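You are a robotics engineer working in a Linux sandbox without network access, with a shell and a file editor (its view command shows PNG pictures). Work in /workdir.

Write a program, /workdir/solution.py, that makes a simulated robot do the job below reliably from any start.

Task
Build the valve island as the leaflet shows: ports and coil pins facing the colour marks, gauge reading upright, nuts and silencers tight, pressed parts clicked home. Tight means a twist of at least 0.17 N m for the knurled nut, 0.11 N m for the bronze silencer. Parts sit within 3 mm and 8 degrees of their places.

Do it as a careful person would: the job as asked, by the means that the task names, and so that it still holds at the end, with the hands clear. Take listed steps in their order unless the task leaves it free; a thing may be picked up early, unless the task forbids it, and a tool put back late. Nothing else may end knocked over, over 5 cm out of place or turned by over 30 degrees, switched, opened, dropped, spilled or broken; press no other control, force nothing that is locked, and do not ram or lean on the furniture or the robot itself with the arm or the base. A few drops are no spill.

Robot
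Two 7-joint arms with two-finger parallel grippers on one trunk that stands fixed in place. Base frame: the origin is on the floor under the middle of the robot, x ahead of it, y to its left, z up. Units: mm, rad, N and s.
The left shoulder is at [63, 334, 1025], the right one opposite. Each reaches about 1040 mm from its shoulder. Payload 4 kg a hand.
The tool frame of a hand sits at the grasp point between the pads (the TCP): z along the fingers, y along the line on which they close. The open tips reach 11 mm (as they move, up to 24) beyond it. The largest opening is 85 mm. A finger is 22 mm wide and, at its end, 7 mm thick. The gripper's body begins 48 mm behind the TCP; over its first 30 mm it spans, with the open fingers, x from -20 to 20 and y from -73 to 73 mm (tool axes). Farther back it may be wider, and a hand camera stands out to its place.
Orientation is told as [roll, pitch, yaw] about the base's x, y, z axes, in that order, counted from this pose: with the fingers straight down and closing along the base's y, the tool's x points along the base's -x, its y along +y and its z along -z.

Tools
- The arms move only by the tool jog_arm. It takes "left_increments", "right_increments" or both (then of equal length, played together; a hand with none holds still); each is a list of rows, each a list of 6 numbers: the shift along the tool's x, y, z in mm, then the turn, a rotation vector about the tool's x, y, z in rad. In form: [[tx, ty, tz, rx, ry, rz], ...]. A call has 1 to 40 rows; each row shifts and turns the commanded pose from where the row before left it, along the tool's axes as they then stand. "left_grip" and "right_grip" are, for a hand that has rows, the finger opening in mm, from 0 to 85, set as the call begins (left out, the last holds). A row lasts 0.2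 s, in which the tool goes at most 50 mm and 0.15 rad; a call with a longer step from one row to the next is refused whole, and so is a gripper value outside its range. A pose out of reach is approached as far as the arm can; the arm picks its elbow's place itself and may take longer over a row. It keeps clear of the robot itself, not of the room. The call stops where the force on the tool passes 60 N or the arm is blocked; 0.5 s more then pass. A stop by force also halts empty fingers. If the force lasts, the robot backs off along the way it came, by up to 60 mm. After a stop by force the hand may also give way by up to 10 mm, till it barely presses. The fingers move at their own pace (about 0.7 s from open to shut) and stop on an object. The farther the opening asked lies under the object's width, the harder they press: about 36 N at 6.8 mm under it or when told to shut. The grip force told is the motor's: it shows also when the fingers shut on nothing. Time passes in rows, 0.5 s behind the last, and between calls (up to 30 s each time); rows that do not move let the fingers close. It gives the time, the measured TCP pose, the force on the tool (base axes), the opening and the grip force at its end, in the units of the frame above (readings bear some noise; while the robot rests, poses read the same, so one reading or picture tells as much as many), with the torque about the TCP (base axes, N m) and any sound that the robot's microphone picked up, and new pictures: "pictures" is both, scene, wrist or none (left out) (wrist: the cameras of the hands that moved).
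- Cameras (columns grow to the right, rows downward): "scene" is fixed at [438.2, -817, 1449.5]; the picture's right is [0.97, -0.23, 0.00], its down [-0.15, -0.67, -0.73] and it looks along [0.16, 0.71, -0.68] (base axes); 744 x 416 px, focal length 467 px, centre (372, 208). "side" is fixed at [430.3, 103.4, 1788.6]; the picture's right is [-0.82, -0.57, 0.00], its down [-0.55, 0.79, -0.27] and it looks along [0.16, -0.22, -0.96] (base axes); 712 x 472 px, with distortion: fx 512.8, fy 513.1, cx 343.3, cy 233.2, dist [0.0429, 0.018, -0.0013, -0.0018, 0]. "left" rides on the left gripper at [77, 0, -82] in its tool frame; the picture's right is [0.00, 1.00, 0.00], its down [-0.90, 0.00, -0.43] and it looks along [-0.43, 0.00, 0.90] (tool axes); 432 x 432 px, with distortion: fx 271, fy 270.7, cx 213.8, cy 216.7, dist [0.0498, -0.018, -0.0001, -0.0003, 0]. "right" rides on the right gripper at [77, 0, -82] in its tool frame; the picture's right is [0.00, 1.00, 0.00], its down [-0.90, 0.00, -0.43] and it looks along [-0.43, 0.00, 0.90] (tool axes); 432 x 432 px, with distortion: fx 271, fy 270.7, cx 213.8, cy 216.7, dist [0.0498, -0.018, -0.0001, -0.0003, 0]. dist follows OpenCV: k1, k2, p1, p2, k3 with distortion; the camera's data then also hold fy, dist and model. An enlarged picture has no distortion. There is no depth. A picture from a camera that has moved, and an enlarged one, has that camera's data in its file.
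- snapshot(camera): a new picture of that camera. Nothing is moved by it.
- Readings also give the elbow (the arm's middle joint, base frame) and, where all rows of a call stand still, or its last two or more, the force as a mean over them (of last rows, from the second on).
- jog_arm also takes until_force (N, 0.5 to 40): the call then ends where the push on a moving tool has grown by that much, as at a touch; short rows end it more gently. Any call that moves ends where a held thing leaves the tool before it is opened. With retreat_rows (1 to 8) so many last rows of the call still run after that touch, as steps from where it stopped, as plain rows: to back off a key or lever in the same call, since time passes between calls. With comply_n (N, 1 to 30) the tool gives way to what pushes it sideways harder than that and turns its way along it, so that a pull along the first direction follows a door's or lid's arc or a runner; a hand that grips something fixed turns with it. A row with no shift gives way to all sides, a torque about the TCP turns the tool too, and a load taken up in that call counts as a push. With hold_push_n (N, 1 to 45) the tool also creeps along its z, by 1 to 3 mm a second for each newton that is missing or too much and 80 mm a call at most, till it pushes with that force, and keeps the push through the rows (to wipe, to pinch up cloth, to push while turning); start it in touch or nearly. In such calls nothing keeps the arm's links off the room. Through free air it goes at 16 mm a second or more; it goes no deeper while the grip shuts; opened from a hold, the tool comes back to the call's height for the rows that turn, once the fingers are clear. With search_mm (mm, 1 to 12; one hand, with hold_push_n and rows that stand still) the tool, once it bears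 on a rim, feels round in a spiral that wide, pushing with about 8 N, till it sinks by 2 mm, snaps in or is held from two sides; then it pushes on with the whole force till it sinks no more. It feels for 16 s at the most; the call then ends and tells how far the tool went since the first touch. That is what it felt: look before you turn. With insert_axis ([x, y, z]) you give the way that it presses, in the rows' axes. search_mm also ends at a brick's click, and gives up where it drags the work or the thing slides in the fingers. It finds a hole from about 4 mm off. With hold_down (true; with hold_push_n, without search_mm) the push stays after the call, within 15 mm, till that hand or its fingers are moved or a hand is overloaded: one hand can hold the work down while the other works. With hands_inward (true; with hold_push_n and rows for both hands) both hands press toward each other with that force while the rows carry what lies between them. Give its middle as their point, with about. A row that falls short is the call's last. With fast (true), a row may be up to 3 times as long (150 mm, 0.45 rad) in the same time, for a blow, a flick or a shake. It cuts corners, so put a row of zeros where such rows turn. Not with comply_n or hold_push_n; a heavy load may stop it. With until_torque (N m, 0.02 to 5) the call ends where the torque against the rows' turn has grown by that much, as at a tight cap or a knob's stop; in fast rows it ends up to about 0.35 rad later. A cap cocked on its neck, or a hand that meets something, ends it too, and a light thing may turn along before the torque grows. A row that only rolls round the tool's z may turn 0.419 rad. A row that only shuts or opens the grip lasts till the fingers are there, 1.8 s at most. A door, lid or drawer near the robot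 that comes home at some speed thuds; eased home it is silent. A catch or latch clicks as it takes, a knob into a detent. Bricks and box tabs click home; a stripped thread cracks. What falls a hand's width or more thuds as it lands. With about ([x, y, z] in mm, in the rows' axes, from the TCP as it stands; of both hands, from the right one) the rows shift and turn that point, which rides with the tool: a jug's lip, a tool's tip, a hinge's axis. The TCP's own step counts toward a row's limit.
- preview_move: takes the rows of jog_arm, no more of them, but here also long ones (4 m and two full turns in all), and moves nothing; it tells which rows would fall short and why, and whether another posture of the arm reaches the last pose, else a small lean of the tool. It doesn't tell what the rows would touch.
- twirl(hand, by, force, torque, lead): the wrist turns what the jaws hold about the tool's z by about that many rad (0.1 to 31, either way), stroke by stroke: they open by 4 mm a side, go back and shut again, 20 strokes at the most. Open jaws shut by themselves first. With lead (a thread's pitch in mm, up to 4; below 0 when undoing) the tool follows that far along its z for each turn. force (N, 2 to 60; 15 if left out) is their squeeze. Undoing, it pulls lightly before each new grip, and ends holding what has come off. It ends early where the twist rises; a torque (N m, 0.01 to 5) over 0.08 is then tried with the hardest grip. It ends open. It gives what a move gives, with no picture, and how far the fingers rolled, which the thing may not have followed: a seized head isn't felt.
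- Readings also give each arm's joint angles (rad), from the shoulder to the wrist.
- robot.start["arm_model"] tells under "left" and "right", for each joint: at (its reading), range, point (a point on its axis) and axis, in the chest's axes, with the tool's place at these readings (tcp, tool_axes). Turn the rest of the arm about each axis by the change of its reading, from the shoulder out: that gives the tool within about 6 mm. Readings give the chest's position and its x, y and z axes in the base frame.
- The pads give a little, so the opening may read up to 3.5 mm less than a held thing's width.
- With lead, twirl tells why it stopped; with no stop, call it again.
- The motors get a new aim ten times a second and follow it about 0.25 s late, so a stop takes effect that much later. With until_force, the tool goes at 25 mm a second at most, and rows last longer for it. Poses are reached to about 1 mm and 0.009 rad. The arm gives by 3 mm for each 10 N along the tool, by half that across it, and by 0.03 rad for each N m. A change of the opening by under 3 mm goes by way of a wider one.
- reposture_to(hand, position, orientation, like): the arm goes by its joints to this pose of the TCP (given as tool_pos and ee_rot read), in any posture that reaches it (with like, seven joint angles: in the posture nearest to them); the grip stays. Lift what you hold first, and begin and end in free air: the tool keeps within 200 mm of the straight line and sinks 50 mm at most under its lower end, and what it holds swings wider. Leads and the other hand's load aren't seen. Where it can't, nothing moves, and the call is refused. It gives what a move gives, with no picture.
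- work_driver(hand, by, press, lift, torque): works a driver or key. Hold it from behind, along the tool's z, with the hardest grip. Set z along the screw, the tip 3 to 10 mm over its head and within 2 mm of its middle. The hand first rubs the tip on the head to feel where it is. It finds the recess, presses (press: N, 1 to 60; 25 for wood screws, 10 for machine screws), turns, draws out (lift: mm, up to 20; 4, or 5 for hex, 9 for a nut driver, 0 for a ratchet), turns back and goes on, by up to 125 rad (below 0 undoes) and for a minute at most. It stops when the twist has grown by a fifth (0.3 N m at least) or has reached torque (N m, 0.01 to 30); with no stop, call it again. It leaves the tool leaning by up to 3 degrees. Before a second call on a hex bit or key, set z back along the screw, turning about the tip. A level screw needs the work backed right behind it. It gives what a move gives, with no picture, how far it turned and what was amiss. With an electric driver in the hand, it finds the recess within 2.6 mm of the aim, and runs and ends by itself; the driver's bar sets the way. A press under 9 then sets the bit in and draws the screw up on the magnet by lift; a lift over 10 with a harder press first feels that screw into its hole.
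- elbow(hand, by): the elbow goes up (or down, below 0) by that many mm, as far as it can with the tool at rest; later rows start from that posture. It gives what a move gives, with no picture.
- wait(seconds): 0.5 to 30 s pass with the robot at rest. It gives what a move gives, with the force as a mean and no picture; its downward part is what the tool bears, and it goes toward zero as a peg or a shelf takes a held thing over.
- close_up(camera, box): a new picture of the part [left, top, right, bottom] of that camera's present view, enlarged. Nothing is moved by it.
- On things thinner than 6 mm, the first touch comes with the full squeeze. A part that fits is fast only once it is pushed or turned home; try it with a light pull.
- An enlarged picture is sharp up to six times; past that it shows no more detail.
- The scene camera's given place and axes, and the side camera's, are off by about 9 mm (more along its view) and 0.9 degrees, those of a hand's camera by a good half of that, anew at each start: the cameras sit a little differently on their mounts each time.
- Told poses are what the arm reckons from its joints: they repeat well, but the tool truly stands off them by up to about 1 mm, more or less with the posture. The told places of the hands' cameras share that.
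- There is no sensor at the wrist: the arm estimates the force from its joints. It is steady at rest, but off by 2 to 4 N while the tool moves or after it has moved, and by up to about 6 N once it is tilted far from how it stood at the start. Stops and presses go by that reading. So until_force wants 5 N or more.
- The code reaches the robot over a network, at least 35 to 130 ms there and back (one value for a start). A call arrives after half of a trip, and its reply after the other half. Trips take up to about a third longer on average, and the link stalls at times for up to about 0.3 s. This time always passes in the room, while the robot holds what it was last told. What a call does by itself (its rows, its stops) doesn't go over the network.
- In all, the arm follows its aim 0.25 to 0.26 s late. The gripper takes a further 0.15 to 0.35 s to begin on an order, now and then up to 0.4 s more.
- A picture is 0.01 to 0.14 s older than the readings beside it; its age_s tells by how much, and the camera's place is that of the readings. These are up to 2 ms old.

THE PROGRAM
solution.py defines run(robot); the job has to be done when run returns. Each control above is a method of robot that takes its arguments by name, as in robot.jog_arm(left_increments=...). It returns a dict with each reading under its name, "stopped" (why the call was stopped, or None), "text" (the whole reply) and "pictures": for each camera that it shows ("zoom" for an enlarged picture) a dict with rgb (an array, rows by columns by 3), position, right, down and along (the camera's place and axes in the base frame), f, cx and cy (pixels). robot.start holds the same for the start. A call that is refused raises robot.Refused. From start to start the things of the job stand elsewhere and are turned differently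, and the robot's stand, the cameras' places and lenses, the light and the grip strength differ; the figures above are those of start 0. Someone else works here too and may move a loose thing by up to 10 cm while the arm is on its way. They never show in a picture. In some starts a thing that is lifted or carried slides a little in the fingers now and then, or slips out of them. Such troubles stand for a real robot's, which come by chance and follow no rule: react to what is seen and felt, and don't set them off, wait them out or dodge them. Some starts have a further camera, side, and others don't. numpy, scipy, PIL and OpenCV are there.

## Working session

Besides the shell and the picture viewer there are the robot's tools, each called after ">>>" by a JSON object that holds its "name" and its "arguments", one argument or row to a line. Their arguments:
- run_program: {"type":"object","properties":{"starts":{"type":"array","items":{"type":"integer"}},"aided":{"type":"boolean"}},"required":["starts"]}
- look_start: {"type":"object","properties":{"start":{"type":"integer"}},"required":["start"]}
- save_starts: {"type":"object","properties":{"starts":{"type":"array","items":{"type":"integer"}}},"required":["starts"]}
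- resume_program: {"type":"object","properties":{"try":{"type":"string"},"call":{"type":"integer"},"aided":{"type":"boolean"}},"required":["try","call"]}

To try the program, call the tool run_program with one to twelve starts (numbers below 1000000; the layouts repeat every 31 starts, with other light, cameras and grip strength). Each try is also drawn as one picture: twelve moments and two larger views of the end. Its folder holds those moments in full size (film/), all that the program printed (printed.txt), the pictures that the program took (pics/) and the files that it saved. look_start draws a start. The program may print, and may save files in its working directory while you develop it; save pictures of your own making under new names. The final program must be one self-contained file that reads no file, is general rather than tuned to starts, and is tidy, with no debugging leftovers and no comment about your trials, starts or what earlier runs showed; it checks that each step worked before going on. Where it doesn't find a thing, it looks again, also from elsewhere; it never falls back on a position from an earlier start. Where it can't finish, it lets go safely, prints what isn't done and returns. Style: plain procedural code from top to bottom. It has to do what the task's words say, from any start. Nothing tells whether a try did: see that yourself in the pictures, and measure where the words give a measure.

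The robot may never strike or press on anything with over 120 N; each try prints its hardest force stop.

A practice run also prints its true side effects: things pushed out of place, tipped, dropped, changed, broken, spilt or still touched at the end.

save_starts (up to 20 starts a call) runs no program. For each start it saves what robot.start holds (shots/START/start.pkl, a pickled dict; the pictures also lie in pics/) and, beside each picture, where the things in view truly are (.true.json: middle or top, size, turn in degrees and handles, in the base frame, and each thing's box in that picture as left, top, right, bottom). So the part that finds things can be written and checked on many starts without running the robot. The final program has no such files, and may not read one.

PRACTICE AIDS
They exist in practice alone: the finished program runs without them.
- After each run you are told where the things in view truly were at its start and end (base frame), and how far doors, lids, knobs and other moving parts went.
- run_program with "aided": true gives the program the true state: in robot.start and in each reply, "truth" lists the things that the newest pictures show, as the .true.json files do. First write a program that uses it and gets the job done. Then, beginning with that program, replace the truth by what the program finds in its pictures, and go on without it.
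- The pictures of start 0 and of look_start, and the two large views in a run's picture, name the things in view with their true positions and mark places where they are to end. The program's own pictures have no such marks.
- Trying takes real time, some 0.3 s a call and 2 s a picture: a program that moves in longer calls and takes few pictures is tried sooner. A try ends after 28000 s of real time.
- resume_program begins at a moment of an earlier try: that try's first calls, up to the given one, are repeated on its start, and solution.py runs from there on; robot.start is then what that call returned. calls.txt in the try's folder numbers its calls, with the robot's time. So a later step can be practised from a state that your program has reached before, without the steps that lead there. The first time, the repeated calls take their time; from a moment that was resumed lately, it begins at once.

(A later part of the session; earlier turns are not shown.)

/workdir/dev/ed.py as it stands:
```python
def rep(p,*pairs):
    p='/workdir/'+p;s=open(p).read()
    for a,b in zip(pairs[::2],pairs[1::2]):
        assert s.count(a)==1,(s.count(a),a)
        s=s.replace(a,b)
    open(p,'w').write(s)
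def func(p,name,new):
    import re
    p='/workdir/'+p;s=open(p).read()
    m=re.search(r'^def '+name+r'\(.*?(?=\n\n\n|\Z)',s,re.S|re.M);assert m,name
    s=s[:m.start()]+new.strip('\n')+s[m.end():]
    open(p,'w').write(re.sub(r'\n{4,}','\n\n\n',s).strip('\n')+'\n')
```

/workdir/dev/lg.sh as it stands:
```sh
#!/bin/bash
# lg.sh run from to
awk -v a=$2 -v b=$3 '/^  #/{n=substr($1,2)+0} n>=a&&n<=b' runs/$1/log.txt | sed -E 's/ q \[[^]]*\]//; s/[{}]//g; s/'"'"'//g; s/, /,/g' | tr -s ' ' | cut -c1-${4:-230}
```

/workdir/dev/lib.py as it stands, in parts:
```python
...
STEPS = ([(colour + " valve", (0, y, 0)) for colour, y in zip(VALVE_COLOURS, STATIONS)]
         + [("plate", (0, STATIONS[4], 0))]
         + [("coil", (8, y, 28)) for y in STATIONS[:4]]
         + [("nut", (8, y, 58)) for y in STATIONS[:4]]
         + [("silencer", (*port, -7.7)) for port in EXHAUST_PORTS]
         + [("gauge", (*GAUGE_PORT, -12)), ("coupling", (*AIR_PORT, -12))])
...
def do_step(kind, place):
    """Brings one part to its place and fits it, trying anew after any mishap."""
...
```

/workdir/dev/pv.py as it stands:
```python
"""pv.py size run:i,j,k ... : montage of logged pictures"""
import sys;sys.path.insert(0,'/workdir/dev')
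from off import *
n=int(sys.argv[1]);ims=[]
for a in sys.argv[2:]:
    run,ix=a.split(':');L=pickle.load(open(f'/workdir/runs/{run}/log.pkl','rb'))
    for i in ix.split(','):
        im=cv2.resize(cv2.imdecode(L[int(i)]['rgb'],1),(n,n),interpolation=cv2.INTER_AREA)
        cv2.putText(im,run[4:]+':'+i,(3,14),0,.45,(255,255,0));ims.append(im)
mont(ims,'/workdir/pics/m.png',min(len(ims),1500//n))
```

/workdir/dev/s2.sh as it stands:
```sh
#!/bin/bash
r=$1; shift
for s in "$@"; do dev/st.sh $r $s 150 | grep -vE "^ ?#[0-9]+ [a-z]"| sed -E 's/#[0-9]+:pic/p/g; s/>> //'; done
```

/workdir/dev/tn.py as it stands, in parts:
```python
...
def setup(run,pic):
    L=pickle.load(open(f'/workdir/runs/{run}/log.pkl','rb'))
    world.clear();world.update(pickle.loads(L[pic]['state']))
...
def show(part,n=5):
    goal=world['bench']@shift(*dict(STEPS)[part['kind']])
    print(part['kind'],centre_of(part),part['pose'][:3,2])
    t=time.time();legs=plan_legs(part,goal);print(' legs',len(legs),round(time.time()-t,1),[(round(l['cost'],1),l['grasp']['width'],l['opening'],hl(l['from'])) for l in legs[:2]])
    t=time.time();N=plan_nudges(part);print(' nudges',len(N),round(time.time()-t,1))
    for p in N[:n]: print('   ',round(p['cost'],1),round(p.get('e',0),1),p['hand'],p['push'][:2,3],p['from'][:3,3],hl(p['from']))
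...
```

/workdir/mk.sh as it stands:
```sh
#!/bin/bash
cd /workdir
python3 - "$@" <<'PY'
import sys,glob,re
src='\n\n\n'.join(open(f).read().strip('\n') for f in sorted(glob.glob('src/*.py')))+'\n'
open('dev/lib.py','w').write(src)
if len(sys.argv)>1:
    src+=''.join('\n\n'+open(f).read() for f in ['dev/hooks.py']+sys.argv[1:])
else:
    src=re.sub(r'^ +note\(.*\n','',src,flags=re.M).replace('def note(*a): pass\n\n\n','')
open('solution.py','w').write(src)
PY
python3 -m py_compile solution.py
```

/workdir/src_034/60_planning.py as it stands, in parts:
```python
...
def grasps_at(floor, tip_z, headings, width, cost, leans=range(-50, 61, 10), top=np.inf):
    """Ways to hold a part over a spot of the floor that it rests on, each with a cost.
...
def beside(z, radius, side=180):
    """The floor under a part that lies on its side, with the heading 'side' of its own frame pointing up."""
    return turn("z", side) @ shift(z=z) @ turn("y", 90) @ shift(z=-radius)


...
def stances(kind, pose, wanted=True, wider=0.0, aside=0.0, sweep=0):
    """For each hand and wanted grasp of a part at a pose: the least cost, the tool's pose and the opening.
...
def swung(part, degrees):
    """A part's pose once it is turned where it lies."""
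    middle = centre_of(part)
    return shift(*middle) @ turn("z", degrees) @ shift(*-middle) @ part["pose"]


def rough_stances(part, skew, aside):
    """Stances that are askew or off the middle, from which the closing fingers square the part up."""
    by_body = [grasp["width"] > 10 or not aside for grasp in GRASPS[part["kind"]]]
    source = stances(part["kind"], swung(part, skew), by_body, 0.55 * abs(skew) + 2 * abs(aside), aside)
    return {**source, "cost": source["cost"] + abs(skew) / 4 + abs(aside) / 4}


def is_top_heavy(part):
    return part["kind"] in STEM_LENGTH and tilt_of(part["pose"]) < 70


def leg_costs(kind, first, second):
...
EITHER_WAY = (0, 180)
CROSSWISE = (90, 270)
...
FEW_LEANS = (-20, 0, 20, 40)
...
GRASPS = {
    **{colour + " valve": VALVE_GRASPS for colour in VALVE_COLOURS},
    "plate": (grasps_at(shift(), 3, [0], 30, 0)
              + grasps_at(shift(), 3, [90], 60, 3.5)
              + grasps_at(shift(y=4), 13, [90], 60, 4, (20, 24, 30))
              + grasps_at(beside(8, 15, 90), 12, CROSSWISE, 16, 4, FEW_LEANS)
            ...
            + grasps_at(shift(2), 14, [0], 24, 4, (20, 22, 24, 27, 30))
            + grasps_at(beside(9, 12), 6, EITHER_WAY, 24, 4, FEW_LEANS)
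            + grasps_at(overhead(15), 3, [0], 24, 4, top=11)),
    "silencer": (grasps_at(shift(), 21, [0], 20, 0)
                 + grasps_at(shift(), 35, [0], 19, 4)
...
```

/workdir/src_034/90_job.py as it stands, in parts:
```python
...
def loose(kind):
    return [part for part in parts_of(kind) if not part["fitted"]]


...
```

```bash
cd /workdir && cat src/90_job.py src/80_handling.py
```

```text
# ---------------------------------------------------------------- the job

def loose(kind):
    return [part for part in parts_of(kind) if not part["fitted"]]


def loose_near(kind, spot):
    near = [part for part in loose(kind) if norm(centre_of(part) - spot) < 40]
    return min(near, key=lambda part: norm(centre_of(part) - spot), default=None)


def choose_part(kind, goal):
    """The loose part of a kind that is easiest to bring to the goal."""
    def effort(part):
        legs = plan_legs(part, goal, thorough=False)
        return (legs[0]["cost"] if legs else 20) + 8 * part.get("misses", 0) + 10 * (part["score"] < SURE_SCORE)

    return loose(kind)[0] if len(loose(kind)) == 1 else min(loose(kind), key=effort)


def in_danger_from(part):
    """A top-heavy part that stands so close to this one that it would topple when this one is lifted."""
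    points, above = apply(part["pose"], cloud_of(part["kind"])), centre_of(part) + [0, 0, 1000]
    overlap = 1 if tilt_of(part["pose"]) < 10 else -2
    return next((other for other in world["parts"] if other is not part and not other["fitted"]
                 and is_top_heavy(other) and hidden(points, above, solids_of(other), overlap).any()), None)


def fetch(part, goal, direct=True):
    """Looks closely at a loose part and picks it up. Gives the plan that it followed, or None."""
    kind, spot, way_up, misses = part["kind"], centre_of(part), part["pose"][:3, 2], part.get("misses", 0)
    legs = plan_legs(part, goal, thorough=False)
    hand = legs[0]["hand"] if legs else HANDS[int(spot[1] < 0)]
    heading = heading_of(legs[0]["from"]) if legs else bearing(hand, spot)
    take_stock(look_at(hand, spot, heading + (0, 40, -40)[misses % 3], own=part))
    spot = centre_of(loose_near(kind, spot) or part)
    take_stock(photograph(hand, spot, 70), anew=spot)
    part = loose_near(kind, spot)
    if part is None:
        return None
    if kind in TURNED_OVER and part["pose"][:3, 2] @ way_up < -0.5:
        part["pose"] = part["pose"] @ TURNED_OVER[kind]
    part["misses"] = misses + 1
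    if direct and misses < 3 and in_danger_from(part):
        stand_in_open(in_danger_from(part))
        return None
    legs = plan_legs(part, goal, direct=direct)
    skipped = 2 * max(misses - 1, 0)
    for leg in (legs[skipped:] + legs[:skipped])[:15]:
        hand = leg["hand"]
        make_room_for(hand)
        if can_reach(hand, [shift(z=70) @ leg["from"], leg["from"], shift(z=70) @ leg["from"],
                            shift(z=60) @ leg["to"], leg["to"]]):
            note("leg", kind, leg, part)
            return leg if pick_up(part, leg) else None
    nudge(part)
    return None


def clear_hand():
    """Stands a part that is still held on the bench; looks for one that has slipped out."""
    load = world["load"]
    hand, kind = load["hand"], load["kind"]
    if reading(hand, "width") > 4:
        map_terrain()
        spot = min(free_spots(), key=lambda spot: norm(spot - tool_pose(hand)[:2, 3]))
        load["grasp"] = {**load["grasp"], "width": float(reading(hand, "width"))}
        rests = attitudes(kind, True) + [rest for rest in attitudes(kind, False) if tilt_of(rest) > 80]
        rest = max((rest @ spin for rest in rests for spin in symmetries(kind, FINGERS_DOWN)),
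                   key=lambda rest: np.sum(rest[:3, :3] * load_pose()[:3, :3]))
        put_down(settled(kind, shift(*spot) @ rest, BENCH_HEIGHT), load["grasp"]["width"] + 14)
    if world["load"] and reading(hand, "width") > 4:
        raise RuntimeError(f"the {kind} could not be carried on")
    if world["load"]:
        world["load"] = None
        below = np.r_[apply(tool_pose(hand), [0, 0, 15])[:2], BENCH_HEIGHT + 15]
        move(hand, raised(hand, max(900 - tool_pose(hand)[2, 3], 0)), within=25)
        take_stock(look_at(hand, below, bearing(hand, below), 280))


def stand_in_open(part):
    """Takes a loose part to a free place on the bench."""
    leg = fetch(part, world["bench"] @ shift(*dict(STEPS)[part["kind"]]), direct=False)
    if leg:
        put_down(leg["end"], leg["release"])
    if world["load"]:
        clear_hand()


def gets_hemmed_in(part):
    """Whether the parts that are fitted before it would leave the hand much less room to take it."""
    if abs(apply(inv(world["bench"]), centre_of(part))[0]) > 130:
        return False
    last = max(index for index, (kind, _) in enumerate(STEPS) if kind == part["kind"])
    costs = []
    for steps in (STEPS[:last], []):
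        map_terrain(parts=[{"kind": kind, "pose": world["bench"] @ shift(*place)} for kind, place in steps])
        costs.append(stances(part["kind"], part["pose"])["cost"].min())
        if costs[0] < 7:
            return False
    return costs[0] > costs[1] + 3


def bring_forward():
    """Stands such parts in the open as the growing island would put out of reach."""
    for _ in range(6):
        part = next(filter(gets_hemmed_in, world["parts"]), None)
        if part is None:
            break
        stand_in_open(part)
    map_terrain()


def do_step(kind, place):
    """Brings one part to its place and fits it, trying anew after any mishap."""
    goal, searches = world["bench"] @ shift(*place), 0
    for _ in range(12):
        while not loose(kind):
            if searches == 3:
                raise RuntimeError(f"no loose {kind} was found")
            searches += 1
            search_bench(kind)
        leg = fetch(choose_part(kind, goal), goal)
        if leg is None:
            continue
        if not leg["last"]:
            put_down(leg["end"], leg["release"])
        elif fit_load(place, leg["release"]):
            return
        if world["load"]:
            clear_hand()
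    raise RuntimeError(f"the {kind} could not be fitted")


def inspect():
    """Looks the finished island over once more, and notes the parts that are not at their places."""
    for hand, y in (("left", 81), ("left", -27), ("right", -170)):
        manifold = world["manifold"][hand]
        picture = look_at(hand, apply(manifold, [0, y, 30]), 0, 200, 100)
        for part in world["parts"]:
            if part["fitted"] and abs(part["place"][1] - y) < 65:
                if not sits_right(picture, part["kind"], manifold @ shift(*part["place"]), part)[1]:
                    world["faults"].append(f"a {part['kind']} was not seen to sit right")


def withdraw():
    """Stands on the bench whatever is still held, and takes both hands clear."""
    for action in [clear_hand] * bool(world["load"]) + [lambda: park("left"), lambda: park("right")]:
        try:
            action()
        except Exception as trouble:
            print(f"While withdrawing: {trouble}.")


def run(robot):
    world.clear()
    world.update({"robot": robot, "reading": robot.start, "lens": robot.start["pictures"], "manifold": {},
                  "mount error": {hand: np.eye(4) for hand in HANDS}, "parts": [], "load": None, "searches": 0,
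                  "clicked": False, "faults": []})
    steps = list(STEPS)
    try:
        get_bearings()
        bring_forward()
        while steps:
            do_step(*steps[0])
            steps.pop(0)
            if "sprung" in world:
                press_back()
        inspect()
    except Exception as trouble:
        world["faults"].append(str(trouble))
    if steps:
        world["faults"].append("still to be fitted: " + ", ".join(kind for kind, _ in steps))
    withdraw()
    print("Not done: " + "; ".join(world["faults"]) + "." if world["faults"] else "The valve island is built.")
# ---------------------------------------------------------------- taking and carrying

def feel_way(hand, poses, force, mm=3.0):
    """Moves slowly through the poses, till the push on the tool grows by a force."""
    return jog(hand, rows_through(hand, poses, mm) + still(1), until_force=force)


def raised(hand, mm):
    return shift(z=mm) @ tool_pose(hand)


def holds(hand, grasp):
    return abs(reading(hand, "width") - grasp["width"]) < 3.5


def let_go(hand, opening, rise):
    set_fingers(hand, opening)
    world["load"] = None
    move(hand, raised(hand, rise), within=25)


def confirm(hand, part):
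    """A last look at a part from just above it. Gives how far its pose was off, or None if the plan won't do."""
    kind, middle = part["kind"], centre_of(part)
    picture = photograph(hand, middle, 55)
    screens = picture["fingers"] + screens_near(middle, part)
    spin = 0 if kind in ROUND and abs(part["pose"][2, 2]) > 0.99 else 8
    play = [5, 5, 3 * may_stand_in_hole(kind, part["pose"]), 0, 0, spin]
    pose, edges, share = fit_edges(picture, SOLIDS[kind], part["pose"], screens, shift(*middle), play)
    correction = pose @ inv(part["pose"])
    note("confirm", kind, edges, share, apply(correction, middle) - middle)
    if share < 0.3:
        return np.eye(4)
    if kind in TURNED_OVER and spin:
        other = fit_edges(picture, SOLIDS[kind], pose @ TURNED_OVER[kind], screens, shift(*middle), play)
        note("way up", edges - other[1])
        if other[1] > max(edges + 0.01, 0.4):
            part["pose"] = other[0]
            return None
    return correction if edges > 0.36 and norm(apply(correction, middle) - middle) < 5 else None


def pick_up(part, leg):
    """Takes a loose part as planned. Tells whether it is in the hand."""
    hand, kind = leg["hand"], part["kind"]
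    above = corners_of(solids_of(part))[:, 2].max() - apply(leg["from"], [0, 0, 24])[2] + 18
    map_terrain()
    if not travel(hand, shift(z=above) @ leg["from"], leg["opening"]):
        return False
    correction = confirm(hand, part)
    if correction is None:
        return False
    part["pose"], tool = correction @ part["pose"], correction @ leg["from"]
    for _ in range(2):
        feel_way(hand, [shift(z=max(tool_pose(hand)[2, 3] - tool[2, 3] - 3, 0)) @ tool, tool], 10, 5.0)
        if error_to(hand, tool)[0] < 2.5:
            set_fingers(hand, 0)
            if holds(hand, leg["grasp"]):
                forget(part)
                held = inv(leg["end"]) @ leg["to"] @ twist(untwist(inv(tool) @ tool_pose(hand)) * [1, 0, 1, 0, 1, 0])
                world["load"] = {"hand": hand, "kind": kind, "grasp": leg["grasp"], "held": held}
                return True
            break
    let_go(hand, leg["opening"], above)
    return False


def nudge(part):
    """Pushes a part that no grasp can reach toward more room."""
    for plan in plan_nudges(part)[:8]:
        hand, above = plan["hand"], shift(z=50) @ plan["from"]
        make_room_for(hand)
        if can_reach(hand, [above, plan["from"], plan["to"]]):
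            note("nudge", plan["cost"], plan["push"][:2, 3], plan["from"][:3, 2])
            map_terrain()
            if travel(hand, above, 0):
                feel_way(hand, [plan["from"], plan["to"]], 10, 5.0)
                if error_to(hand, plan["to"])[0] < 10:
                    part["pose"] = plan["push"] @ part["pose"]
                back = shift(*-4 * unit(plan["push"][:3, 3])) @ tool_pose(hand)
                move(hand, back, shift(z=50) @ back, mm=15, within=25)
            return


def load_pose():
    return tool_pose(world["load"]["hand"]) @ inv(world["load"]["held"])


def load_cloud():
    """Points on the held part, in the tool's frame."""
    return apply(inv(world["load"]["held"]), cloud_of(world["load"]["kind"]))


def carry(pose):
    """Carries the held part to a pose, at an easy pace. Tells whether it is there, and still in the hand."""
    load = world["load"]
    hand = load["hand"]
    map_terrain()
    way = route(hand, tool_pose(hand), pose @ load["held"], float(reading(hand, "width")), load_cloud())
    return move(hand, *way, mm=30) and holds(hand, load["grasp"])


def sight_load(picture):
    """Finds how the part now sits between the fingers. Tells whether it was made out."""
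    load = world["load"]
    kind, pose = load["kind"], load_pose()
    frame = picture["tool"] @ inv(load["grasp"]["tool"]) @ load["grasp"]["axes"]
    frame[:3, 3] = apply(picture["tool"], [0, 0, 12])
    spin = 4 if load["grasp"]["width"] < 10 else 0.5

    def fitted(solids, slide, reaches=(3.0, 1.5, 0.8)):
        slid = slide is not None
        guess = frame @ slide @ inv(frame) @ pose if slid else pose
        play = [3, 0.6, 1.2, 0.5, 4, spin] if slid else [3, 0.6, 0.7, 0.4, 0.6, spin]
        seen, edges, _ = fit_edges(picture, solids, guess, picture["fingers"], frame, play, reaches, FAINT_EDGE / 3)
        doubt = 0.05 * slid + norm(untwist(inv(frame) @ seen @ inv(pose) @ frame) * [0.016, 0, 0.006, 0, 0.25, 0])
        return {"pose": seen, "edges": edges, "doubt": doubt, "merit": edges - doubt}

    shapes = CLOSE_SHAPES.get(kind, [SOLIDS[kind]])
    fits = [fitted(solids, None, reaches) for solids in shapes for reaches in ((3.0, 1.5, 0.8), (1.0, 0.8))]
    best = max(fits, key=lambda fit: fit["merit"])
    if best["edges"] < 0.7 or best["doubt"] > 0.02:
        slides = [(solids, shift(x, 0, z) @ turn("y", angle)) for solids in shapes
                  for x in (-6, 0, 6) for z in (5, 0, -5, -10) for angle in (-24, -12, 0, 12, 24)]
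        slides.sort(key=lambda slide: -fitted(*slide, (3.0,))["merit"])
        best = max([best] + [fitted(*slide) for slide in slides[:10]], key=lambda fit: fit["merit"])
    note("in hand", kind, best["edges"], *np.split(untwist(inv(frame) @ best["pose"] @ inv(pose) @ frame) * [1, 1, 1, 57, 57, 57], 2))
    if best["edges"] < 0.33:
        return False
    load["held"] = inv(best["pose"]) @ picture["tool"]
    return True


def ease_off(hand, free_force):
    """Backs up till the tool no longer presses down."""
    for _ in range(4):
        push = reading(hand, "contact_force")[2] - free_force
        if push < 5:
            break
        jog(hand, rows_through(hand, [raised(hand, 0.35 * push)], 3.0) + still(1))


def put_down(pose, opening):
    """Stands the held part on the bench."""
    load = world["load"]
    hand, kind = load["hand"], load["kind"]
    if not carry(shift(z=25) @ pose):
        return
    sight_load(photograph(hand, apply(tool_pose(hand), [0, 0, 15]), 55))
    move(hand, shift(z=12) @ pose @ load["held"])
    free_force = reading(hand, "contact_force")[2]
    feel_way(hand, [shift(z=-2) @ pose @ load["held"]], 6, 2.0)
    ease_off(hand, free_force)
    add_part(kind, settled(kind, pose, BENCH_HEIGHT), False)
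    let_go(hand, opening, 70)


def add_part(kind, pose, fitted):
    part = {"kind": kind, "pose": pose, "level": apply(pose, corners_of(SOLIDS[kind]))[:, 2].min(),
            "score": 1.0 if fitted else SURE_SCORE, "share": 0.7, "range": 400.0, "fitted": fitted}
    world["parts"].append(part)
    return part


# ---------------------------------------------------------------- fitting

def sight_manifold(picture, hand, place):
    """The manifold's pose as the arm reckons it in its present posture, from what shows round a place."""
    manifold = world["manifold"][hand]
    fitted = [part for part in world["parts"] if part["fitted"]]
    solids = [body for body in LANDMARKS if norm(body["corners"][0, :2] - place[:2]) < 85]
    for part in fitted:
        if norm(np.subtract(part["place"], place)[:2]) < 85:
            solids += [moved(body, part["place"]) for body in SOLIDS[part["kind"]]]
    screens = picture["fingers"] + placed(SOLIDS[world["load"]["kind"]], load_pose())
    pose, edges, _ = fit_edges(picture, solids, manifold, screens, manifold @ shift(*place),
                               [1.5, 1.5, 0.4, 0, 0, 0.2], (2.5, 1.5, 0.8))
    note("manifold", edges, _, apply(pose, place) - apply(manifold, place))
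    return pose if edges > 0.35 else manifold


def is_caught(hand):
    """Whether the held part stays where it is under a light pull."""
    ease_off(hand, world["load"]["free force"])
    before = tool_pose(hand)[2, 3]
    jog(hand, rows_through(hand, [raised(hand, 9)], 3.0) + still(1))
    risen = tool_pose(hand)[2, 3] - before
    note("pull", risen, reading(hand, "contact_force")[2] - world["load"]["free force"])
    if risen < 2:
        jog(hand, rows_through(hand, [raised(hand, -7)], 3.0) + still(1))
    return risen < 2


def lead_in(place):
    """Sets the held part on its pins, stem or port. Gives its goal as the arm reckons it, or None."""
    load = world["load"]
    hand, kind = load["hand"], load["kind"]
    rim, entered = ENTRY[kind.split()[-1]]
    goal = world["manifold"][hand] @ shift(*place)

    def height():
        return load_pose()[2, 3] - goal[2, 3]

    for _ in range(3):
        aside = apply(turn("z", heading_of(goal @ load["held"])), [-20, 0, 0])
        hover = shift(*aside[:2], rim + 18) @ goal
        map_terrain()
        points = np.vstack([hand_cloud(round(load["grasp"]["width"]))[0], load_cloud()])
        hover = shift(z=max(depth_in_terrain((hover @ load["held"])[None], points, 2)[0] + 5, 0)) @ hover
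        if not carry(hover):
            return None
        picture = photograph(hand, apply(tool_pose(hand), [0, 0, 25]), 68)
        if not sight_load(picture):
            return None
        if kind == "gauge":
            load["held"] = inv(read_needle(picture, load_pose())) @ picture["tool"]
        goal = sight_manifold(picture, hand, place) @ shift(*place)
        if not has_room(goal @ load["held"], load["grasp"]["width"]):
            return None
        if not move(hand, *(shift(z=z) @ goal @ load["held"] for z in (height(), rim + 5)), mm=20, within=0.7):
            return None
        load["free force"], world["clicked"] = reading(hand, "contact_force")[2], False
        note("above", untwist(inv(goal) @ load_pose()))
        feel_way(hand, [raised(hand, -rim - 8)], 6)
        note("touch", untwist(inv(goal) @ load_pose()))
        if height() > entered and holds(hand, load["grasp"]) and not world["clicked"]:
            jog(hand, still(3), hold_push_n=8, search_mm=3, insert_axis=(-tool_pose(hand)[2, :3]).tolist())
            note("search", untwist(inv(goal) @ load_pose()))
        if not holds(hand, load["grasp"]):
            return None
        if kind == "nut" and height() < 3.5:
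            # A nut that slides down past the thread's start is upside down.
            load["held"] = TURNED_OVER[kind] @ load["held"]
            move(hand, raised(hand, rim + 15), mm=5, within=25)
            return None
        if height() < entered or world["clicked"] or is_caught(hand):
            return goal
    return None


def bear_down(hand, lowest, free_force):
    """Presses down step by step till a click is heard, the push is hard or the tool is down at a height."""
    for _ in range(8):
        if world["clicked"] or tool_pose(hand)[2, 3] < lowest or reading(hand, "contact_force")[2] > free_force + 32:
            break
        jog(hand, rows_through(hand, [raised(hand, -5)], 2.5) + still(1))
    note("bear", world["clicked"], tool_pose(hand)[2, 3] - lowest, reading(hand, "contact_force")[2] - free_force)
    ease_off(hand, free_force)


def best_way(tools, costs, present, rise):
    """The hand that best reaches one of several ways through poses, and the index of that way."""
    costs = np.array([costs + strain(hand, tools, rise).sum(0) + 3 * (hand != present) for hand in HANDS])
    hand, index = np.unravel_index(costs.argmin(), costs.shape)
    return HANDS[hand], index


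def press_from_above(hand, stack):
    """Presses with shut fingers on the top of a stack of parts, till the lowest clicks home."""
    corners = corners_of([body for part in stack for body in solids_of(part)])
    top = corners[corners[:, 2] > corners[:, 2].max() - 0.5].mean(0)
    choices = [(heading, lean) for heading in range(-90, 91, 15) for lean in (8, 16, 24)]
    tools = np.array([aimed(top, heading, lean) @ shift(9, 0, -fingertip(0)) for heading, lean in choices])
    map_terrain(parts=[part for part in world["parts"] if not any(part is other for other in stack)])
    hand, index = best_way(tools[None], np.minimum(crowding(tools, 0), 20) + np.array(choices)[:, 1] / 10, hand, 30)
    map_terrain(parts=world["parts"] + [{**part, "pose": shift(z=12) @ part["pose"]} for part in stack])
    make_room_for(hand)
    set_fingers(hand, 0)
    world["clicked"] = False
    if travel(hand, shift(z=25) @ tools[index]):
        free_force = reading(hand, "contact_force")[2]
        feel_way(hand, [shift(z=-2) @ tools[index]], 6)
        bear_down(hand, tools[index][2, 3] - 5, free_force)
        move(hand, raised(hand, 40), mm=15, within=25)


def press_home(goal, opening):
    """Presses the held part till it clicks: in the grip, or else from above with shut fingers."""
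    load = world["load"]
    hand = load["hand"]
    bear_down(hand, (goal @ load["held"])[2, 3] - 2, load["free force"])
    let_go(hand, opening, 80)
    if not world["clicked"]:
        press_from_above(hand, [{"kind": load["kind"], "pose": goal}])


def press_back():
    """Presses home anew what was heard to spring from its seat near the hand."""
    hand, spot = world.pop("sprung")
    fitted = [part for part in world["parts"] if part["fitted"]]
    pressed = [part for part in fitted if part["kind"] not in (*THREADS, "coil")]
    for part in sorted(pressed, key=lambda part: norm(part["pose"][:2, 3] - spot[:2]))[:3]:
        press_from_above(hand, [other for other in fitted if norm(np.subtract(other["place"], part["place"])[:2]) < 12])
        if world["clicked"]:
            return
    world["faults"].append("a part sprang from its seat and did not click home again")


def wrench_pose(seat, thread, heading, height, x=0.0, y=0.0):
    """The tool round a screwed part, with its fingertips at one of the thread's heights."""
    tips = aimed([3 + x, y, thread[height]], 0, thread["lean"])
    return seat @ turn("z", heading) @ tips @ shift(z=-fingertip(24))


def roll_down(hand, seat, thread, heading, rounds):
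    """Spins a part down its thread: each pad in turn strokes past it, as a thumb and a finger would."""
    middle = wrench_pose(seat, thread, heading, "rolling")
    move(hand, middle, mm=10, within=1.0)
    lap = [wrench_pose(seat, thread, heading, "rolling", side * x, -4 * side) for side in (1, -1) for x in (-12, 12)]
    for done in range(0, rounds, 8):
        rows = rows_of([middle, *lap * min(rounds - done, 8), middle])
        jog(hand, still(2) + rows + still(1), thread["opening"])
    set_fingers(hand, 33)


def tighten_once(hand, seat, thread, heading):
    """One stroke with the hardest grip. Gives the twists that the part stood fast against.

    Once it no longer turns along, its corners force the pads apart. The twist is then at its
    height, and is read as what the arm is relieved of on letting go.
    """
    poses = [wrench_pose(seat, thread, heading - angle, "tightening", 1) for angle in range(-STROKE, STROKE + 1, 6)]
    move(hand, poses[0], within=1.0)
    set_fingers(hand, 0)
    least, twists = reading(hand, "width"), []
    for row in rows_of(poses):
        least = min(least, reading(hand, "width"))
        if least < 15 or jog(hand, [row] + still(1))["stopped"]:
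            break
        if reading(hand, "width") > least + 0.55:
            loaded = moment_about(hand, seat)
            note("climb", float(least), float(reading(hand, "width")))
            set_fingers(hand, 33)
            twists.append(loaded - moment_about(hand, seat))
            note("twist", twists[-1])
            if twists[-1] > 1.2 * thread["twist"]:
                return twists
            set_fingers(hand, 0)
            least = reading(hand, "width")
    set_fingers(hand, 33)
    return twists


def moment_about(hand, seat):
    arm = tool_pose(hand)[:3, 3] - seat[:3, 3]
    return reading(hand, "moment")[2] + np.cross(arm / 1000, reading(hand, "contact_force"))[2]


def screw_home(hand, thread, seat):
    """Spins a started part down its thread and tightens it. Gives the twist that it stood."""
    headings = np.arange(-90, 91, 10)
    sweeps = np.array([[wrench_pose(seat, thread, heading + angle, "tightening") for heading in headings]
                       for angle in (-STROKE, 0, STROKE)])
    costs = sum(np.minimum(crowding(poses, 33), 20) for poses in sweeps) + (headings / thread["heading"]) ** 4
    worker, index = best_way(sweeps, costs, hand, 0)
    hand, heading, seat = worker, headings[index], world["manifold"][worker] @ inv(world["manifold"][hand]) @ seat
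    ready = wrench_pose(seat, thread, heading, "rolling")
    make_room_for(hand)
    if not (can_reach(hand, [shift(z=35) @ ready, ready]) and travel(hand, shift(z=35) @ ready, 33)
            and move(hand, ready, mm=20)):
        raise RuntimeError("the fingers could not get round a part to screw it down")
    twists, latest = [], []
    for rounds in (thread["rounds"], 3, 3, 3, 0, 6, 0, 12, 0):
        if rounds and not latest:
            roll_down(hand, seat, thread, heading, rounds)
        latest = tighten_once(hand, seat, thread, heading)
        twists += latest
        if max(twists, default=0) > 1.2 * thread["twist"] or len(twists) > 5:
            break
    move(hand, raised(hand, 50))
    return max(twists, default=0)


def start_thread(hand, seat):
    """Turns the held part into its thread and lets go of it."""
    start = tool_pose(hand)
    jog(hand, rows_of([seat @ turn("z", -angle) @ inv(seat) @ start for angle in np.linspace(0, FIRST_TURN, 7)]))
    ease_off(hand, world["load"]["free force"])
    let_go(hand, 33, 30)


def sits_right(picture, kind, goal, own=None):
    """A part's pose near its goal, or None if it isn't there; and whether that is close enough."""
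    middle = apply(goal, middle_of(kind))
    spin = 0 if kind in ROUND else 5
    pose, edges, _ = fit_edges(picture, SOLIDS[kind], goal, picture["fingers"] + screens_near(middle, own),
                               shift(*middle), [2, 2, 1, 1, 1, spin], (3.0, 2.0, 1.0))
    pose = read_needle(picture, pose) if kind == "gauge" else pose
    error = untwist(inv(goal) @ pose)
    note("sits", kind, edges, error[:3], np.degrees(error[3:]))
    return (pose, norm(error[:3]) < 3 and np.degrees(norm(error[3:])) < 6) if edges > 0.35 else (None, False)


def fit_load(place, opening):
    """Fits the held part at its place, lets go and looks at it. Tells whether it is on the island."""
    hand, kind = world["load"]["hand"], world["load"]["kind"]
    goal = lead_in(place)
    if goal is None:
        return False
    if kind in THREADS:
        start_thread(hand, goal)
        fast = screw_home(hand, THREADS[kind], goal) >= THREADS[kind]["twist"]
    elif kind == "coil":
        fast = False
        ease_off(hand, world["load"]["free force"])
        let_go(hand, opening, 50)
    else:
        press_home(goal, opening)
        fast = world["clicked"]
    hand = working_hand()
    picture = look_at(hand, apply(goal, middle_of(kind)), heading_of(tool_pose(hand)), 180, 55)
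    pose, right = sits_right(picture, kind, goal)
    if pose is None and not fast:
        return False
    if kind in THREADS and not fast:
        world["faults"].append(f"a {kind} did not stand the twist asked for")
    elif not (right if kind == "coil" else fast):
        add_part(kind, pose, False)
        return False
    add_part(kind, world["bench"] @ shift(*place), True)["place"] = place
    return True
```

```bash
cd /workdir && cat dev/ed.py | head -30; cat dev/mkpic.py; cat dev/tn.py; ./dev/s2.sh 034_start157 12 | cut -c1-170 | head -70
```

```text
def rep(p,*pairs):
    p='/workdir/'+p;s=open(p).read()
    for a,b in zip(pairs[::2],pairs[1::2]):
        assert s.count(a)==1,(s.count(a),a)
        s=s.replace(a,b)
    open(p,'w').write(s)
def func(p,name,new):
    import re
    p='/workdir/'+p;s=open(p).read()
    m=re.search(r'^def '+name+r'\(.*?(?=\n\n\n|\Z)',s,re.S|re.M);assert m,name
    s=s[:m.start()]+new.strip('\n')+s[m.end():]
    open(p,'w').write(re.sub(r'\n{4,}','\n\n\n',s).strip('\n')+'\n')
"""mkpic.py run pic extra.py: build a solution whose world is the one logged with a picture; extra.py defines go()"""
import sys,pickle,base64,zlib,subprocess
run,pic=sys.argv[1],int(sys.argv[2])
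lens=pickle.load(open(f'/workdir/runs/{run}/snap.pkl','rb'))[0][2]
q=pickle.load(open(f'/workdir/runs/{run}/log.pkl','rb'))[pic]
blob=base64.b64encode(zlib.compress(pickle.dumps((q['state'],lens)))).decode()
open('/workdir/dev/res.py','w').write(f'''import base64,zlib
_st,_lens=pickle.loads(zlib.decompress(base64.b64decode("{blob}")))
def run(robot):
    world.update(pickle.loads(_st));world.update(lens=_lens,robot=robot,reading=robot.start);map_terrain()
    try: go()
    finally: dump()
''')
subprocess.run(['/workdir/mk.sh','dev/res.py']+sys.argv[3:]);print('picture at call',q['call'])
import sys;sys.path.insert(0,'/workdir/dev')
from off import *
def setup(run,pic):
    L=pickle.load(open(f'/workdir/runs/{run}/log.pkl','rb'))
    world.clear();world.update(pickle.loads(L[pic]['state']))
def hl(T): return f"{heading_of(T):.0f} z{T[:3,2]}"
def show(part,n=5):
    goal=world['bench']@shift(*dict(STEPS)[part['kind']])
    print(part['kind'],centre_of(part),part['pose'][:3,2])
    t=time.time();legs=plan_legs(part,goal);print(' legs',len(legs),round(time.time()-t,1),[(round(l['cost'],1),l['grasp']['width'],l['opening'],hl(l['from'])) for l in legs[:2]])
    t=time.time();N=plan_nudges(part);print(' nudges',len(N),round(time.time()-t,1))
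    for p in N[:n]: print('   ',round(p['cost'],1),round(p.get('e',0),1),p['hand'],p['push'][:2,3],p['from'][:3,3],hl(p['from']))
if __name__=='__main__':
    for pic in (110,112,119):
        setup('029_start138',pic)
        if pic==110: print(world['bench'][:3,3],apply(world['leaflet'],[[0,-210,0],[0,-210,303]]))
        show(loose('coupling')[0])
== STEP 12 nut call 390 t 691.5 real 1209 parts 17
p81 p82 LEG nut right c12.6 w24 o38/38 -0/24>70/24 STAGE [734.77 -85.11 740.1 ] tilt0 score0.70
p83 confirm nut 0.78 1.0 [-0.18 0.37 0. ]
p84 p85 p86 LEG nut right c30.7 w24 o58/38 176/-20>118/-20 STAGE [752.24 -62.18 751.9 ] tilt90 score0.28
p87 confirm nut 0.41 0.85 [ 1.36 -1.33 -0. ]
way up -0.08
p88 p89 LEG nut right c7.2 w24 o38/38 -0/30>70/30 [760.51 -69.51 740.1 ] tilt0 score0.28
p90 confirm nut 0.42 0.96 [0.25 0.05 0. ]
p91 p92 nudge 20.01 [ -0. -160.] [ 0.25 0.07 -0.97]
p93 p94 LEG nut right c21.2 w24 o54/38 -103/-30>50/60 STAGE [ 761.51 -216.39 751.9 ] tilt90 score0.61
p95 confirm nut 0.74 1.0 [-0.11 -0.44 -0. ]
way up 0.4
p96 p97 LEG nut right c25.7 w24 o78/38 -92/-30>100/60 STAGE [ 761.79 -210.73 751.9 ] tilt90 score0.65
p98 confirm nut 0.71 1.0 [-0.16 -0.44 -0. ]
way up 0.34
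p99 p100 LEG nut right c21.6 w24 o29/38 170/-20>-62/-20 STAGE [ 752.07 -209.5 751.9 ] tilt90 score0.54
p101 confirm nut 0.71 1.0 [-0.37 0.48 -0. ]
way up 0.32
p102 in hand nut 0.78 [-0.38 0.18 -0.06] [0.01 0.14 0.01]
p103 p104 LEG nut left c4.2 w24 o38/38 118/-40>-50/50 [521.45 -10.12 751.9 ] tilt90 score0.53
p105 confirm nut 0.7 1.0 [ 0.84 0.08 -0. ]
way up 0.25
p106 in hand nut 0.77 [ 0.25 -0.28 0.07] [-0.02 0.03 -0.04]
touch [ 0.49 0.01 8.52 -0. -0. 0. ]
climb 23.2 24.3
twist -0.03
climb 23.2 23.9
twist 0.31
p107 sits nut 0.8 [ 0.76 -0.26 0.17] [-0.02 -0. 0. ]
```

```bash
cd /workdir && python3 - <<'E'
import sys;sys.path.insert(0,'dev')
from ed import *
func('src/60_planning.py','rough_stances','''
def rough_stances(part, skew, aside):
    """Stances that are askew or off the middle, from which the closing fingers square the part up.

    They do so only across a part's narrow side, and not on a disc that stands on its rim.
    """
    on_rim = part["kind"] in ("nut", "gauge") and abs(part["pose"][2, 2]) < 0.5
    wanted = [10 * bool(aside) < grasp["width"] < 42 and not (on_rim and skew) for grasp in GRASPS[part["kind"]]]
    source = stances(part["kind"], swung(part, skew), wanted, 0.55 * abs(skew) + 2 * abs(aside), aside)
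    return {**source, "cost": source["cost"] + abs(skew) / 4 + abs(aside) / 4}
''')
rep('src/60_planning.py','''            + grasps_at(beside(9, 12), 6, EITHER_WAY, 24, 4, FEW_LEANS)
''','''            + grasps_at(beside(9, 12), 6, EITHER_WAY, 24, 4, FEW_LEANS)
            + grasps_at(beside(7.5, 12), 6, CROSSWISE, 15, 5, FEW_LEANS)
''')
rep('src/90_job.py','for _ in range(12):','for _ in range(16):')
E
./mk.sh dev/none.py
cat > /tmp/t.py <<'E'
import sys;sys.path.insert(0,'/workdir/dev')
from tn import *
for pic in (86,87,94,95):
    setup('034_start157',pic)
    for p in loose('nut'): show(p,2)
E
python3 /tmp/t.py; cat dev/grips.py; python3 dev/grips.py 034 2>&1 | tail -30
```

```text
nut [760.1  -68.59 749.2 ] [0. 0. 1.]
 legs 15 1.3 [(np.float64(7.2), 24, np.float64(38.0), '-0 z[ 0.5  -0.   -0.87]'), (np.float64(8.1), 24, np.float64(38.0), '-0 z[ 0.5  -0.   -0.87]')]
 nudges 17 9.3
    10.4 0 right [ 0. 20.] [749.53 -96.02 770.72] 180 z[ 0.22  0.13 -0.97]
    10.4 0 right [ -0. -20.] [749.44 -45.67 771.37] 180 z[ 0.35  0.35 -0.87]
nut [759.26 -67.97 751.9 ] [ 0.77 -0.64  0.  ]
 legs 0 1.4 []
 nudges 17 2.6
    13.2 0 right [  -0. -140.] [750.37 -37.53 770.55] 180 z[ 0.25  0.07 -0.97]
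    13.4 0 right [  -0. -160.] [750.37 -37.53 770.55] 180 z[ 0.25  0.07 -0.97]
nut [ 764.32 -225.13  751.9 ] [ 0.31 -0.95 -0.  ]
 legs 60 8.2 [(np.float64(13.9), 15, np.float64(29.0), '18 z[ 0.48  0.15 -0.87]'), (np.float64(13.9), 15, np.float64(29.0), '18 z[ 0.48  0.15 -0.87]')]
 nudges 86 22.6
    -1.8 0 right [ 5.18 19.32] [ 773.8  -259.37  768.84] 30 z[ 0.81 -0.   -0.59]
    0.3 0 right [20.  0.] [ 730.18 -200.12  768.84] 45 z[ 0.21  0.78 -0.59]
nut [ 764.19 -225.08  751.9 ] [ 0.29 -0.96  0.  ]
 legs 60 8.8 [(np.float64(13.9), 15, np.float64(29.0), '17 z[ 0.48  0.15 -0.87]'), (np.float64(13.9), 15, np.float64(29.0), '17 z[ 0.48  0.15 -0.87]')]
 nudges 86 24.1
    -1.8 0 right [ 5.18 19.32] [ 773.68 -259.25  768.84] 30 z[ 0.81 -0.   -0.59]
    0.3 0 right [20.  0.] [ 730.14 -200.07  768.84] 45 z[ 0.21  0.78 -0.59]
"""grips.py globs: outcome of every pick, grouped by kind/width/lying/rough"""
import sys,glob,re,collections
C=collections.defaultdict(collections.Counter)
for g in sys.argv[1:]:
  for f in sorted(glob.glob(f'/workdir/runs/{g}_*/log.txt')):
    T=open(f).read().split('>> LEG ')[1:]
    for t in T:
        m=re.match(r'(.*?) (left|right) c([\d.]+) w(\d+) o(\d+)/.*tilt(\d+)',t);k=m[1].split()[-1];w,o,tl=int(m[4]),int(m[5]),int(m[6])
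        rough=o-w not in(14,9,5) and o!=85
        s=re.search(r"fetch/pick_up/set_fingers .* w ([\d.]+) ",t)
        r='noconf' if not s else 'ok' if abs(float(s[1])-w)<3.5 else 'FAIL'
        C[(k,w,'tilt%d'%tl if tl>5 else '',f'+{o-w}' if rough else '')][r]+=1
for k in sorted(C):
    if k[3] or k[2] or 'FAIL' in C[k]: print(*k,dict(C[k]),end='; ')
coil 38 tilt90  {'ok': 1}; coupling 23 tilt32  {'ok': 1}; coupling 23 tilt90  {'ok': 2}; coupling 23 tilt90 +25 {'ok': 1}; nut 24   {'ok': 49, 'FAIL': 1}; nut 24 tilt180  {'ok': 1}; nut 24 tilt90  {'ok': 4}; nut 24 tilt90 +30 {'FAIL': 1}; nut 24 tilt90 +34 {'noconf': 1}; nut 24 tilt90 +54 {'FAIL': 1}; silencer 20 tilt88 +22 {'ok': 1}; silencer 20 tilt90  {'ok': 2}; 
```

```bash
cd /workdir && ./dev/lg.sh 034_start157 390 406 200; python3 dev/pv.py 400 034_start157:82,83,84,85
```

```text
 #390 fit_load/look_at close_up pic80
>> sits nut 0.83 [-0.06 0.37 0.23] [-0.03 0.05 0. ]
== STEP 12 nut call 390 t 691.5 real 1209 parts 17
 #391 look_at/can_reach/in_reach preview_move [every row is in reach]
 #392 look_at/travel/move right: 12,right_grip: 85.0 t 696.0 [716.6,-123.0,839.5] 65/30 F [0.8,-0.5,-0.1] M 0.25 w 85.1 0.1 el 1143 
 #393 fetch/look_at close_up pic81
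 #394 fetch close_up pic82
 #395 fetch/can_reach/in_reach preview_move [every row is in reach]
>> LEG nut right c12.6 w24 o38/38 -0/24>70/24 STAGE [734.77 -85.11 740.1 ] tilt0 score0.70
 #396 pick_up/travel/move right: 15,right_grip: 38.0 t 708.0 [734.6,-83.9,794.6] 0/24 F [-0.6,0.8,-0.8] M -0.06 w 37.6 0.0 el 1218 
 #397 fetch/pick_up/confirm close_up pic83
>> confirm nut 0.78 1.0 [-0.18 0.37 0. ]
 #398 fetch/pick_up/feel_way right: 6,until_force: 10 t 710.0 [735.4,-85.6,776.1] 0/24 F [-0.7,-0.2,-0.1] M 0.06 w 37.6 0.0 el 1207 
 #399 fetch/pick_up/set_fingers right: 1,right_grip: 0.0 t 711.1 [735.4,-85.4,776.4] 0/24 F [-1.0,0.4,1.0] M 0.02 w 23.6 26.7 el 1207 
 #400 put_down/carry/move right: 19 t 713.7 [640.7,-47.4,847.9] 31/20 F [-1.5,-0.5,-0.1] M 0.16 w 0.0 21.7 el 1257 STOP [stopped in row 10 (right hand): the held thing left the tool; the commanded pos
 #401 clear_hand/move right: 3 t 714.9 [641.7,-47.8,900.2] 31/20 F [-0.9,0.9,-0.6] M 0.02 w 0.0 21.9 el 1275 
 #402 look_at/can_reach/in_reach preview_move [every row is in reach]
 #403 look_at/travel/move right: 3,right_grip: 85.0 t 716.4 [601.3,-65.7,924.6] 26/30 F [-0.9,0.6,-1.4] M -0.06 w 85.1 0.1 el 1340 
 #404 clear_hand/look_at close_up pic84
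 #405 look_at/can_reach/in_reach preview_move [every row is in reach]
 #406 look_at/travel/move right: 7,right_grip: 85.0 t 720.8 [720.8,-69.1,838.4] -0/30 F [-0.5,0.0,0.7] M 0.03 w 85.1 0.1 el 1258 
```

View /workdir/pics/m.png

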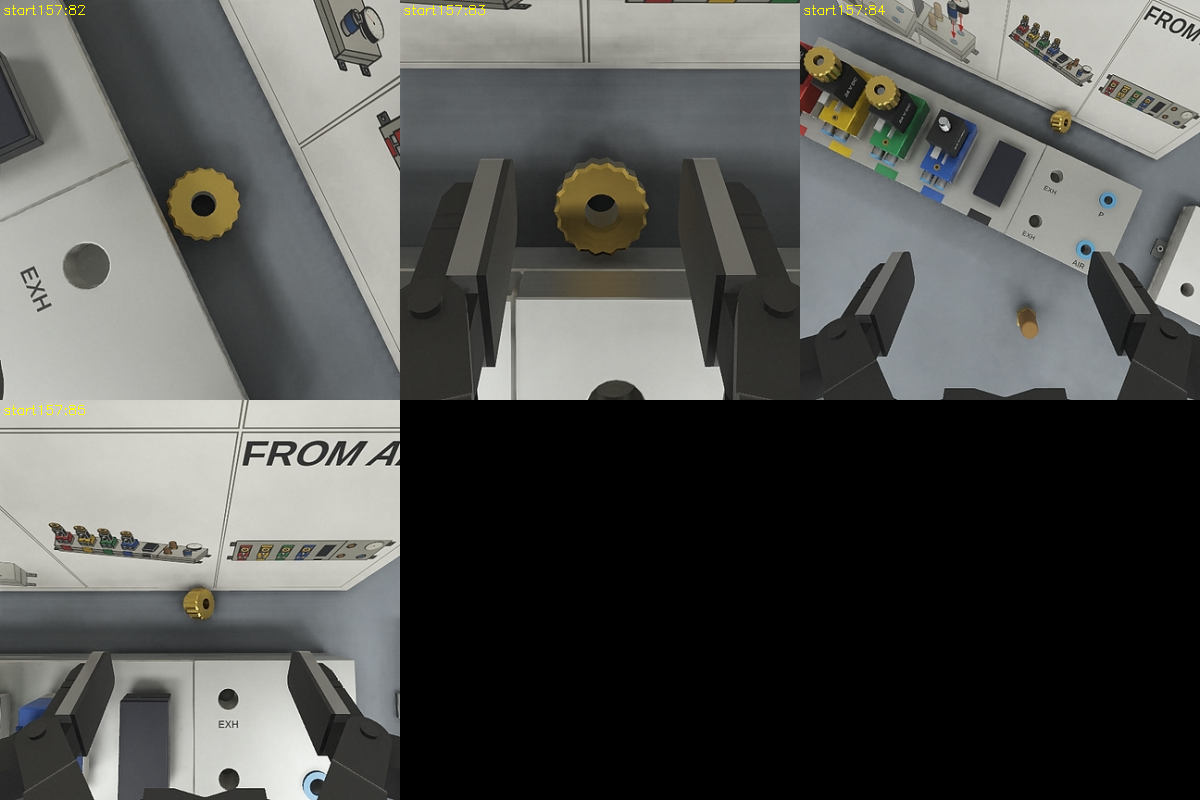

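```bash
cd /workdir && cat > dev/extra.py <<'E'
def go():
    for p in loose('nut'): p['misses']=1
    do_step(*STEPS[12])
E
python3 dev/mkpic.py 034_start157 85 dev/extra.py
```

```text
picture at call 407
```

>>> {"name": "resume_program", "arguments": {
  "try": "034_start157",
  "call": 407
}}

```text
start 157: the program ran to its end; ended at 867 s after 86 calls; force stops 0; side effects: none; picture: runs/035_start157/film.png
truly, at the start (base frame, mm): solenoid coil middle [628.0, 328.0, 755.0], turned -66.0 degrees; solenoid coil middle [471.0, 124.0, 755.0], turned 134.0 degrees; solenoid coil middle [570.0, -61.0, 755.0], turned 44.0 degrees; solenoid coil middle [564.0, 137.0, 755.0], turned -151.0 degrees; red valve middle [490.0, 209.0, 775.0], turned 179.0 degrees; knurled nut middle [451.0, -157.0, 747.0], turned 88.0 degrees; yellow valve middle [672.0, 469.0, 775.0], turned 88.0 degrees; knurled nut middle [568.0, -126.0, 747.0], turned 70.0 degrees; green valve middle [719.0, 280.0, 775.0], turned -22.0 degrees; knurled nut middle [581.0, -435.0, 747.0], turned -49.0 degrees; blue valve middle [531.0, 39.0, 775.0], turned -118.0 degrees; knurled nut middle [734.0, -85.0, 747.0], turned -8.0 degrees; blanking plate middle [546.0, -325.0, 748.0], turned 43.0 degrees; bronze silencer middle [544.0, -127.0, 762.0], turned 175.0 degrees; bronze silencer middle [585.0, -247.0, 762.0], turned 57.0 degrees; air coupling middle [484.0, -430.0, 766.0], turned 57.0 degrees
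truly, at the end (base frame, mm): solenoid coil middle [670.0, 128.0, 819.0], turned -91.0 degrees; solenoid coil middle [670.0, 74.0, 819.0], turned -91.0 degrees; solenoid coil middle [669.0, 20.0, 819.0], turned -90.0 degrees; solenoid coil middle [670.0, 182.0, 819.0], turned -91.0 degrees; red valve middle [664.0, 182.0, 811.0], turned -90.0 degrees; knurled nut middle [676.0, 182.0, 842.0], turned 142.0 degrees; yellow valve middle [664.0, 128.0, 811.0], turned -90.0 degrees; knurled nut middle [676.0, 74.0, 842.0], turned 102.0 degrees; green valve middle [664.0, 74.0, 811.0], turned -90.0 degrees; knurled nut middle [676.0, 128.0, 842.0], turned -30.0 degrees; blue valve middle [664.0, 20.0, 811.0], turned -90.0 degrees; knurled nut middle [676.0, 20.0, 842.0], turned 90.0 degrees; blanking plate middle [668.0, -34.0, 784.0], turned -90.0 degrees; bronze silencer middle [544.0, -127.0, 762.0], turned 175.0 degrees; bronze silencer middle [585.0, -247.0, 762.0], turned 57.0 degrees; air coupling middle [484.0, -430.0, 766.0], turned 57.0 degrees
```

```bash
cd /workdir && grep -a '>>' runs/035_start157/log.txt | cut -c1-160 | head -40; ./mk.sh; awk 'length>120{print FILENAME": "FNR": "length}' solution.py; python3 -m pyflakes solution.py 2>&1 | head; grep -n -i -E 'note|dbg|debug|trial|start [0-9]|pickle|open\(' solution.py | head; wc solution.py
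```

```text
>> LEG nut right c7.2 w24 o38/38 -0/30>70/30  [760.54 -69.48 740.1 ] tilt0 score0.27
>> confirm nut 0.42 0.96 [0.27 0.21 0.  ]
>> LEG nut right c17.2 w15 o29/29 -180/-20>-30/-30 STAGE [761.24 -61.77 751.9 ] tilt90 score0.61
>> confirm nut 0.64 0.92 [-0.02  0.17  0.  ]
>> way up 0.07
>> in hand nut 0.81 [-0.43  0.29  4.96] [-0.01  0.02 -0.  ]
>> LEG nut right c3.7 w24 o38/38 60/-40>90/50  [ 504.3  -221.52  751.9 ] tilt90 score0.67
>> confirm nut 0.78 1.0 [0.48 0.38 0.  ]
>> way up 0.36
>> in hand nut 0.79 [-0.09  0.24 -0.04] [ 0.02 -0.    0.03]
>> manifold 0.61 0.59 [-0.62 -0.49 -0.05]
>> above [-0.24 -0.31 17.15 -0.    0.    0.  ]
>> touch [-0.01 -0.16  8.39 -0.    0.    0.  ]
>> climb 23.2 24.3
>> twist 0.18
>> climb 23.2 23.9
>> twist 0.32
>> sits nut 0.82 [0.5  0.55 0.21] [-0.04 -0.05 -0.  ]
python3.13: No module named pyflakes
1926:        stand_in_open(in_danger_from(part))
1961:def stand_in_open(part):
1990:        stand_in_open(part)
2016:    """Looks the finished island over once more, and notes the parts that are not at their places."""
 2055 12346 97853 solution.py
```

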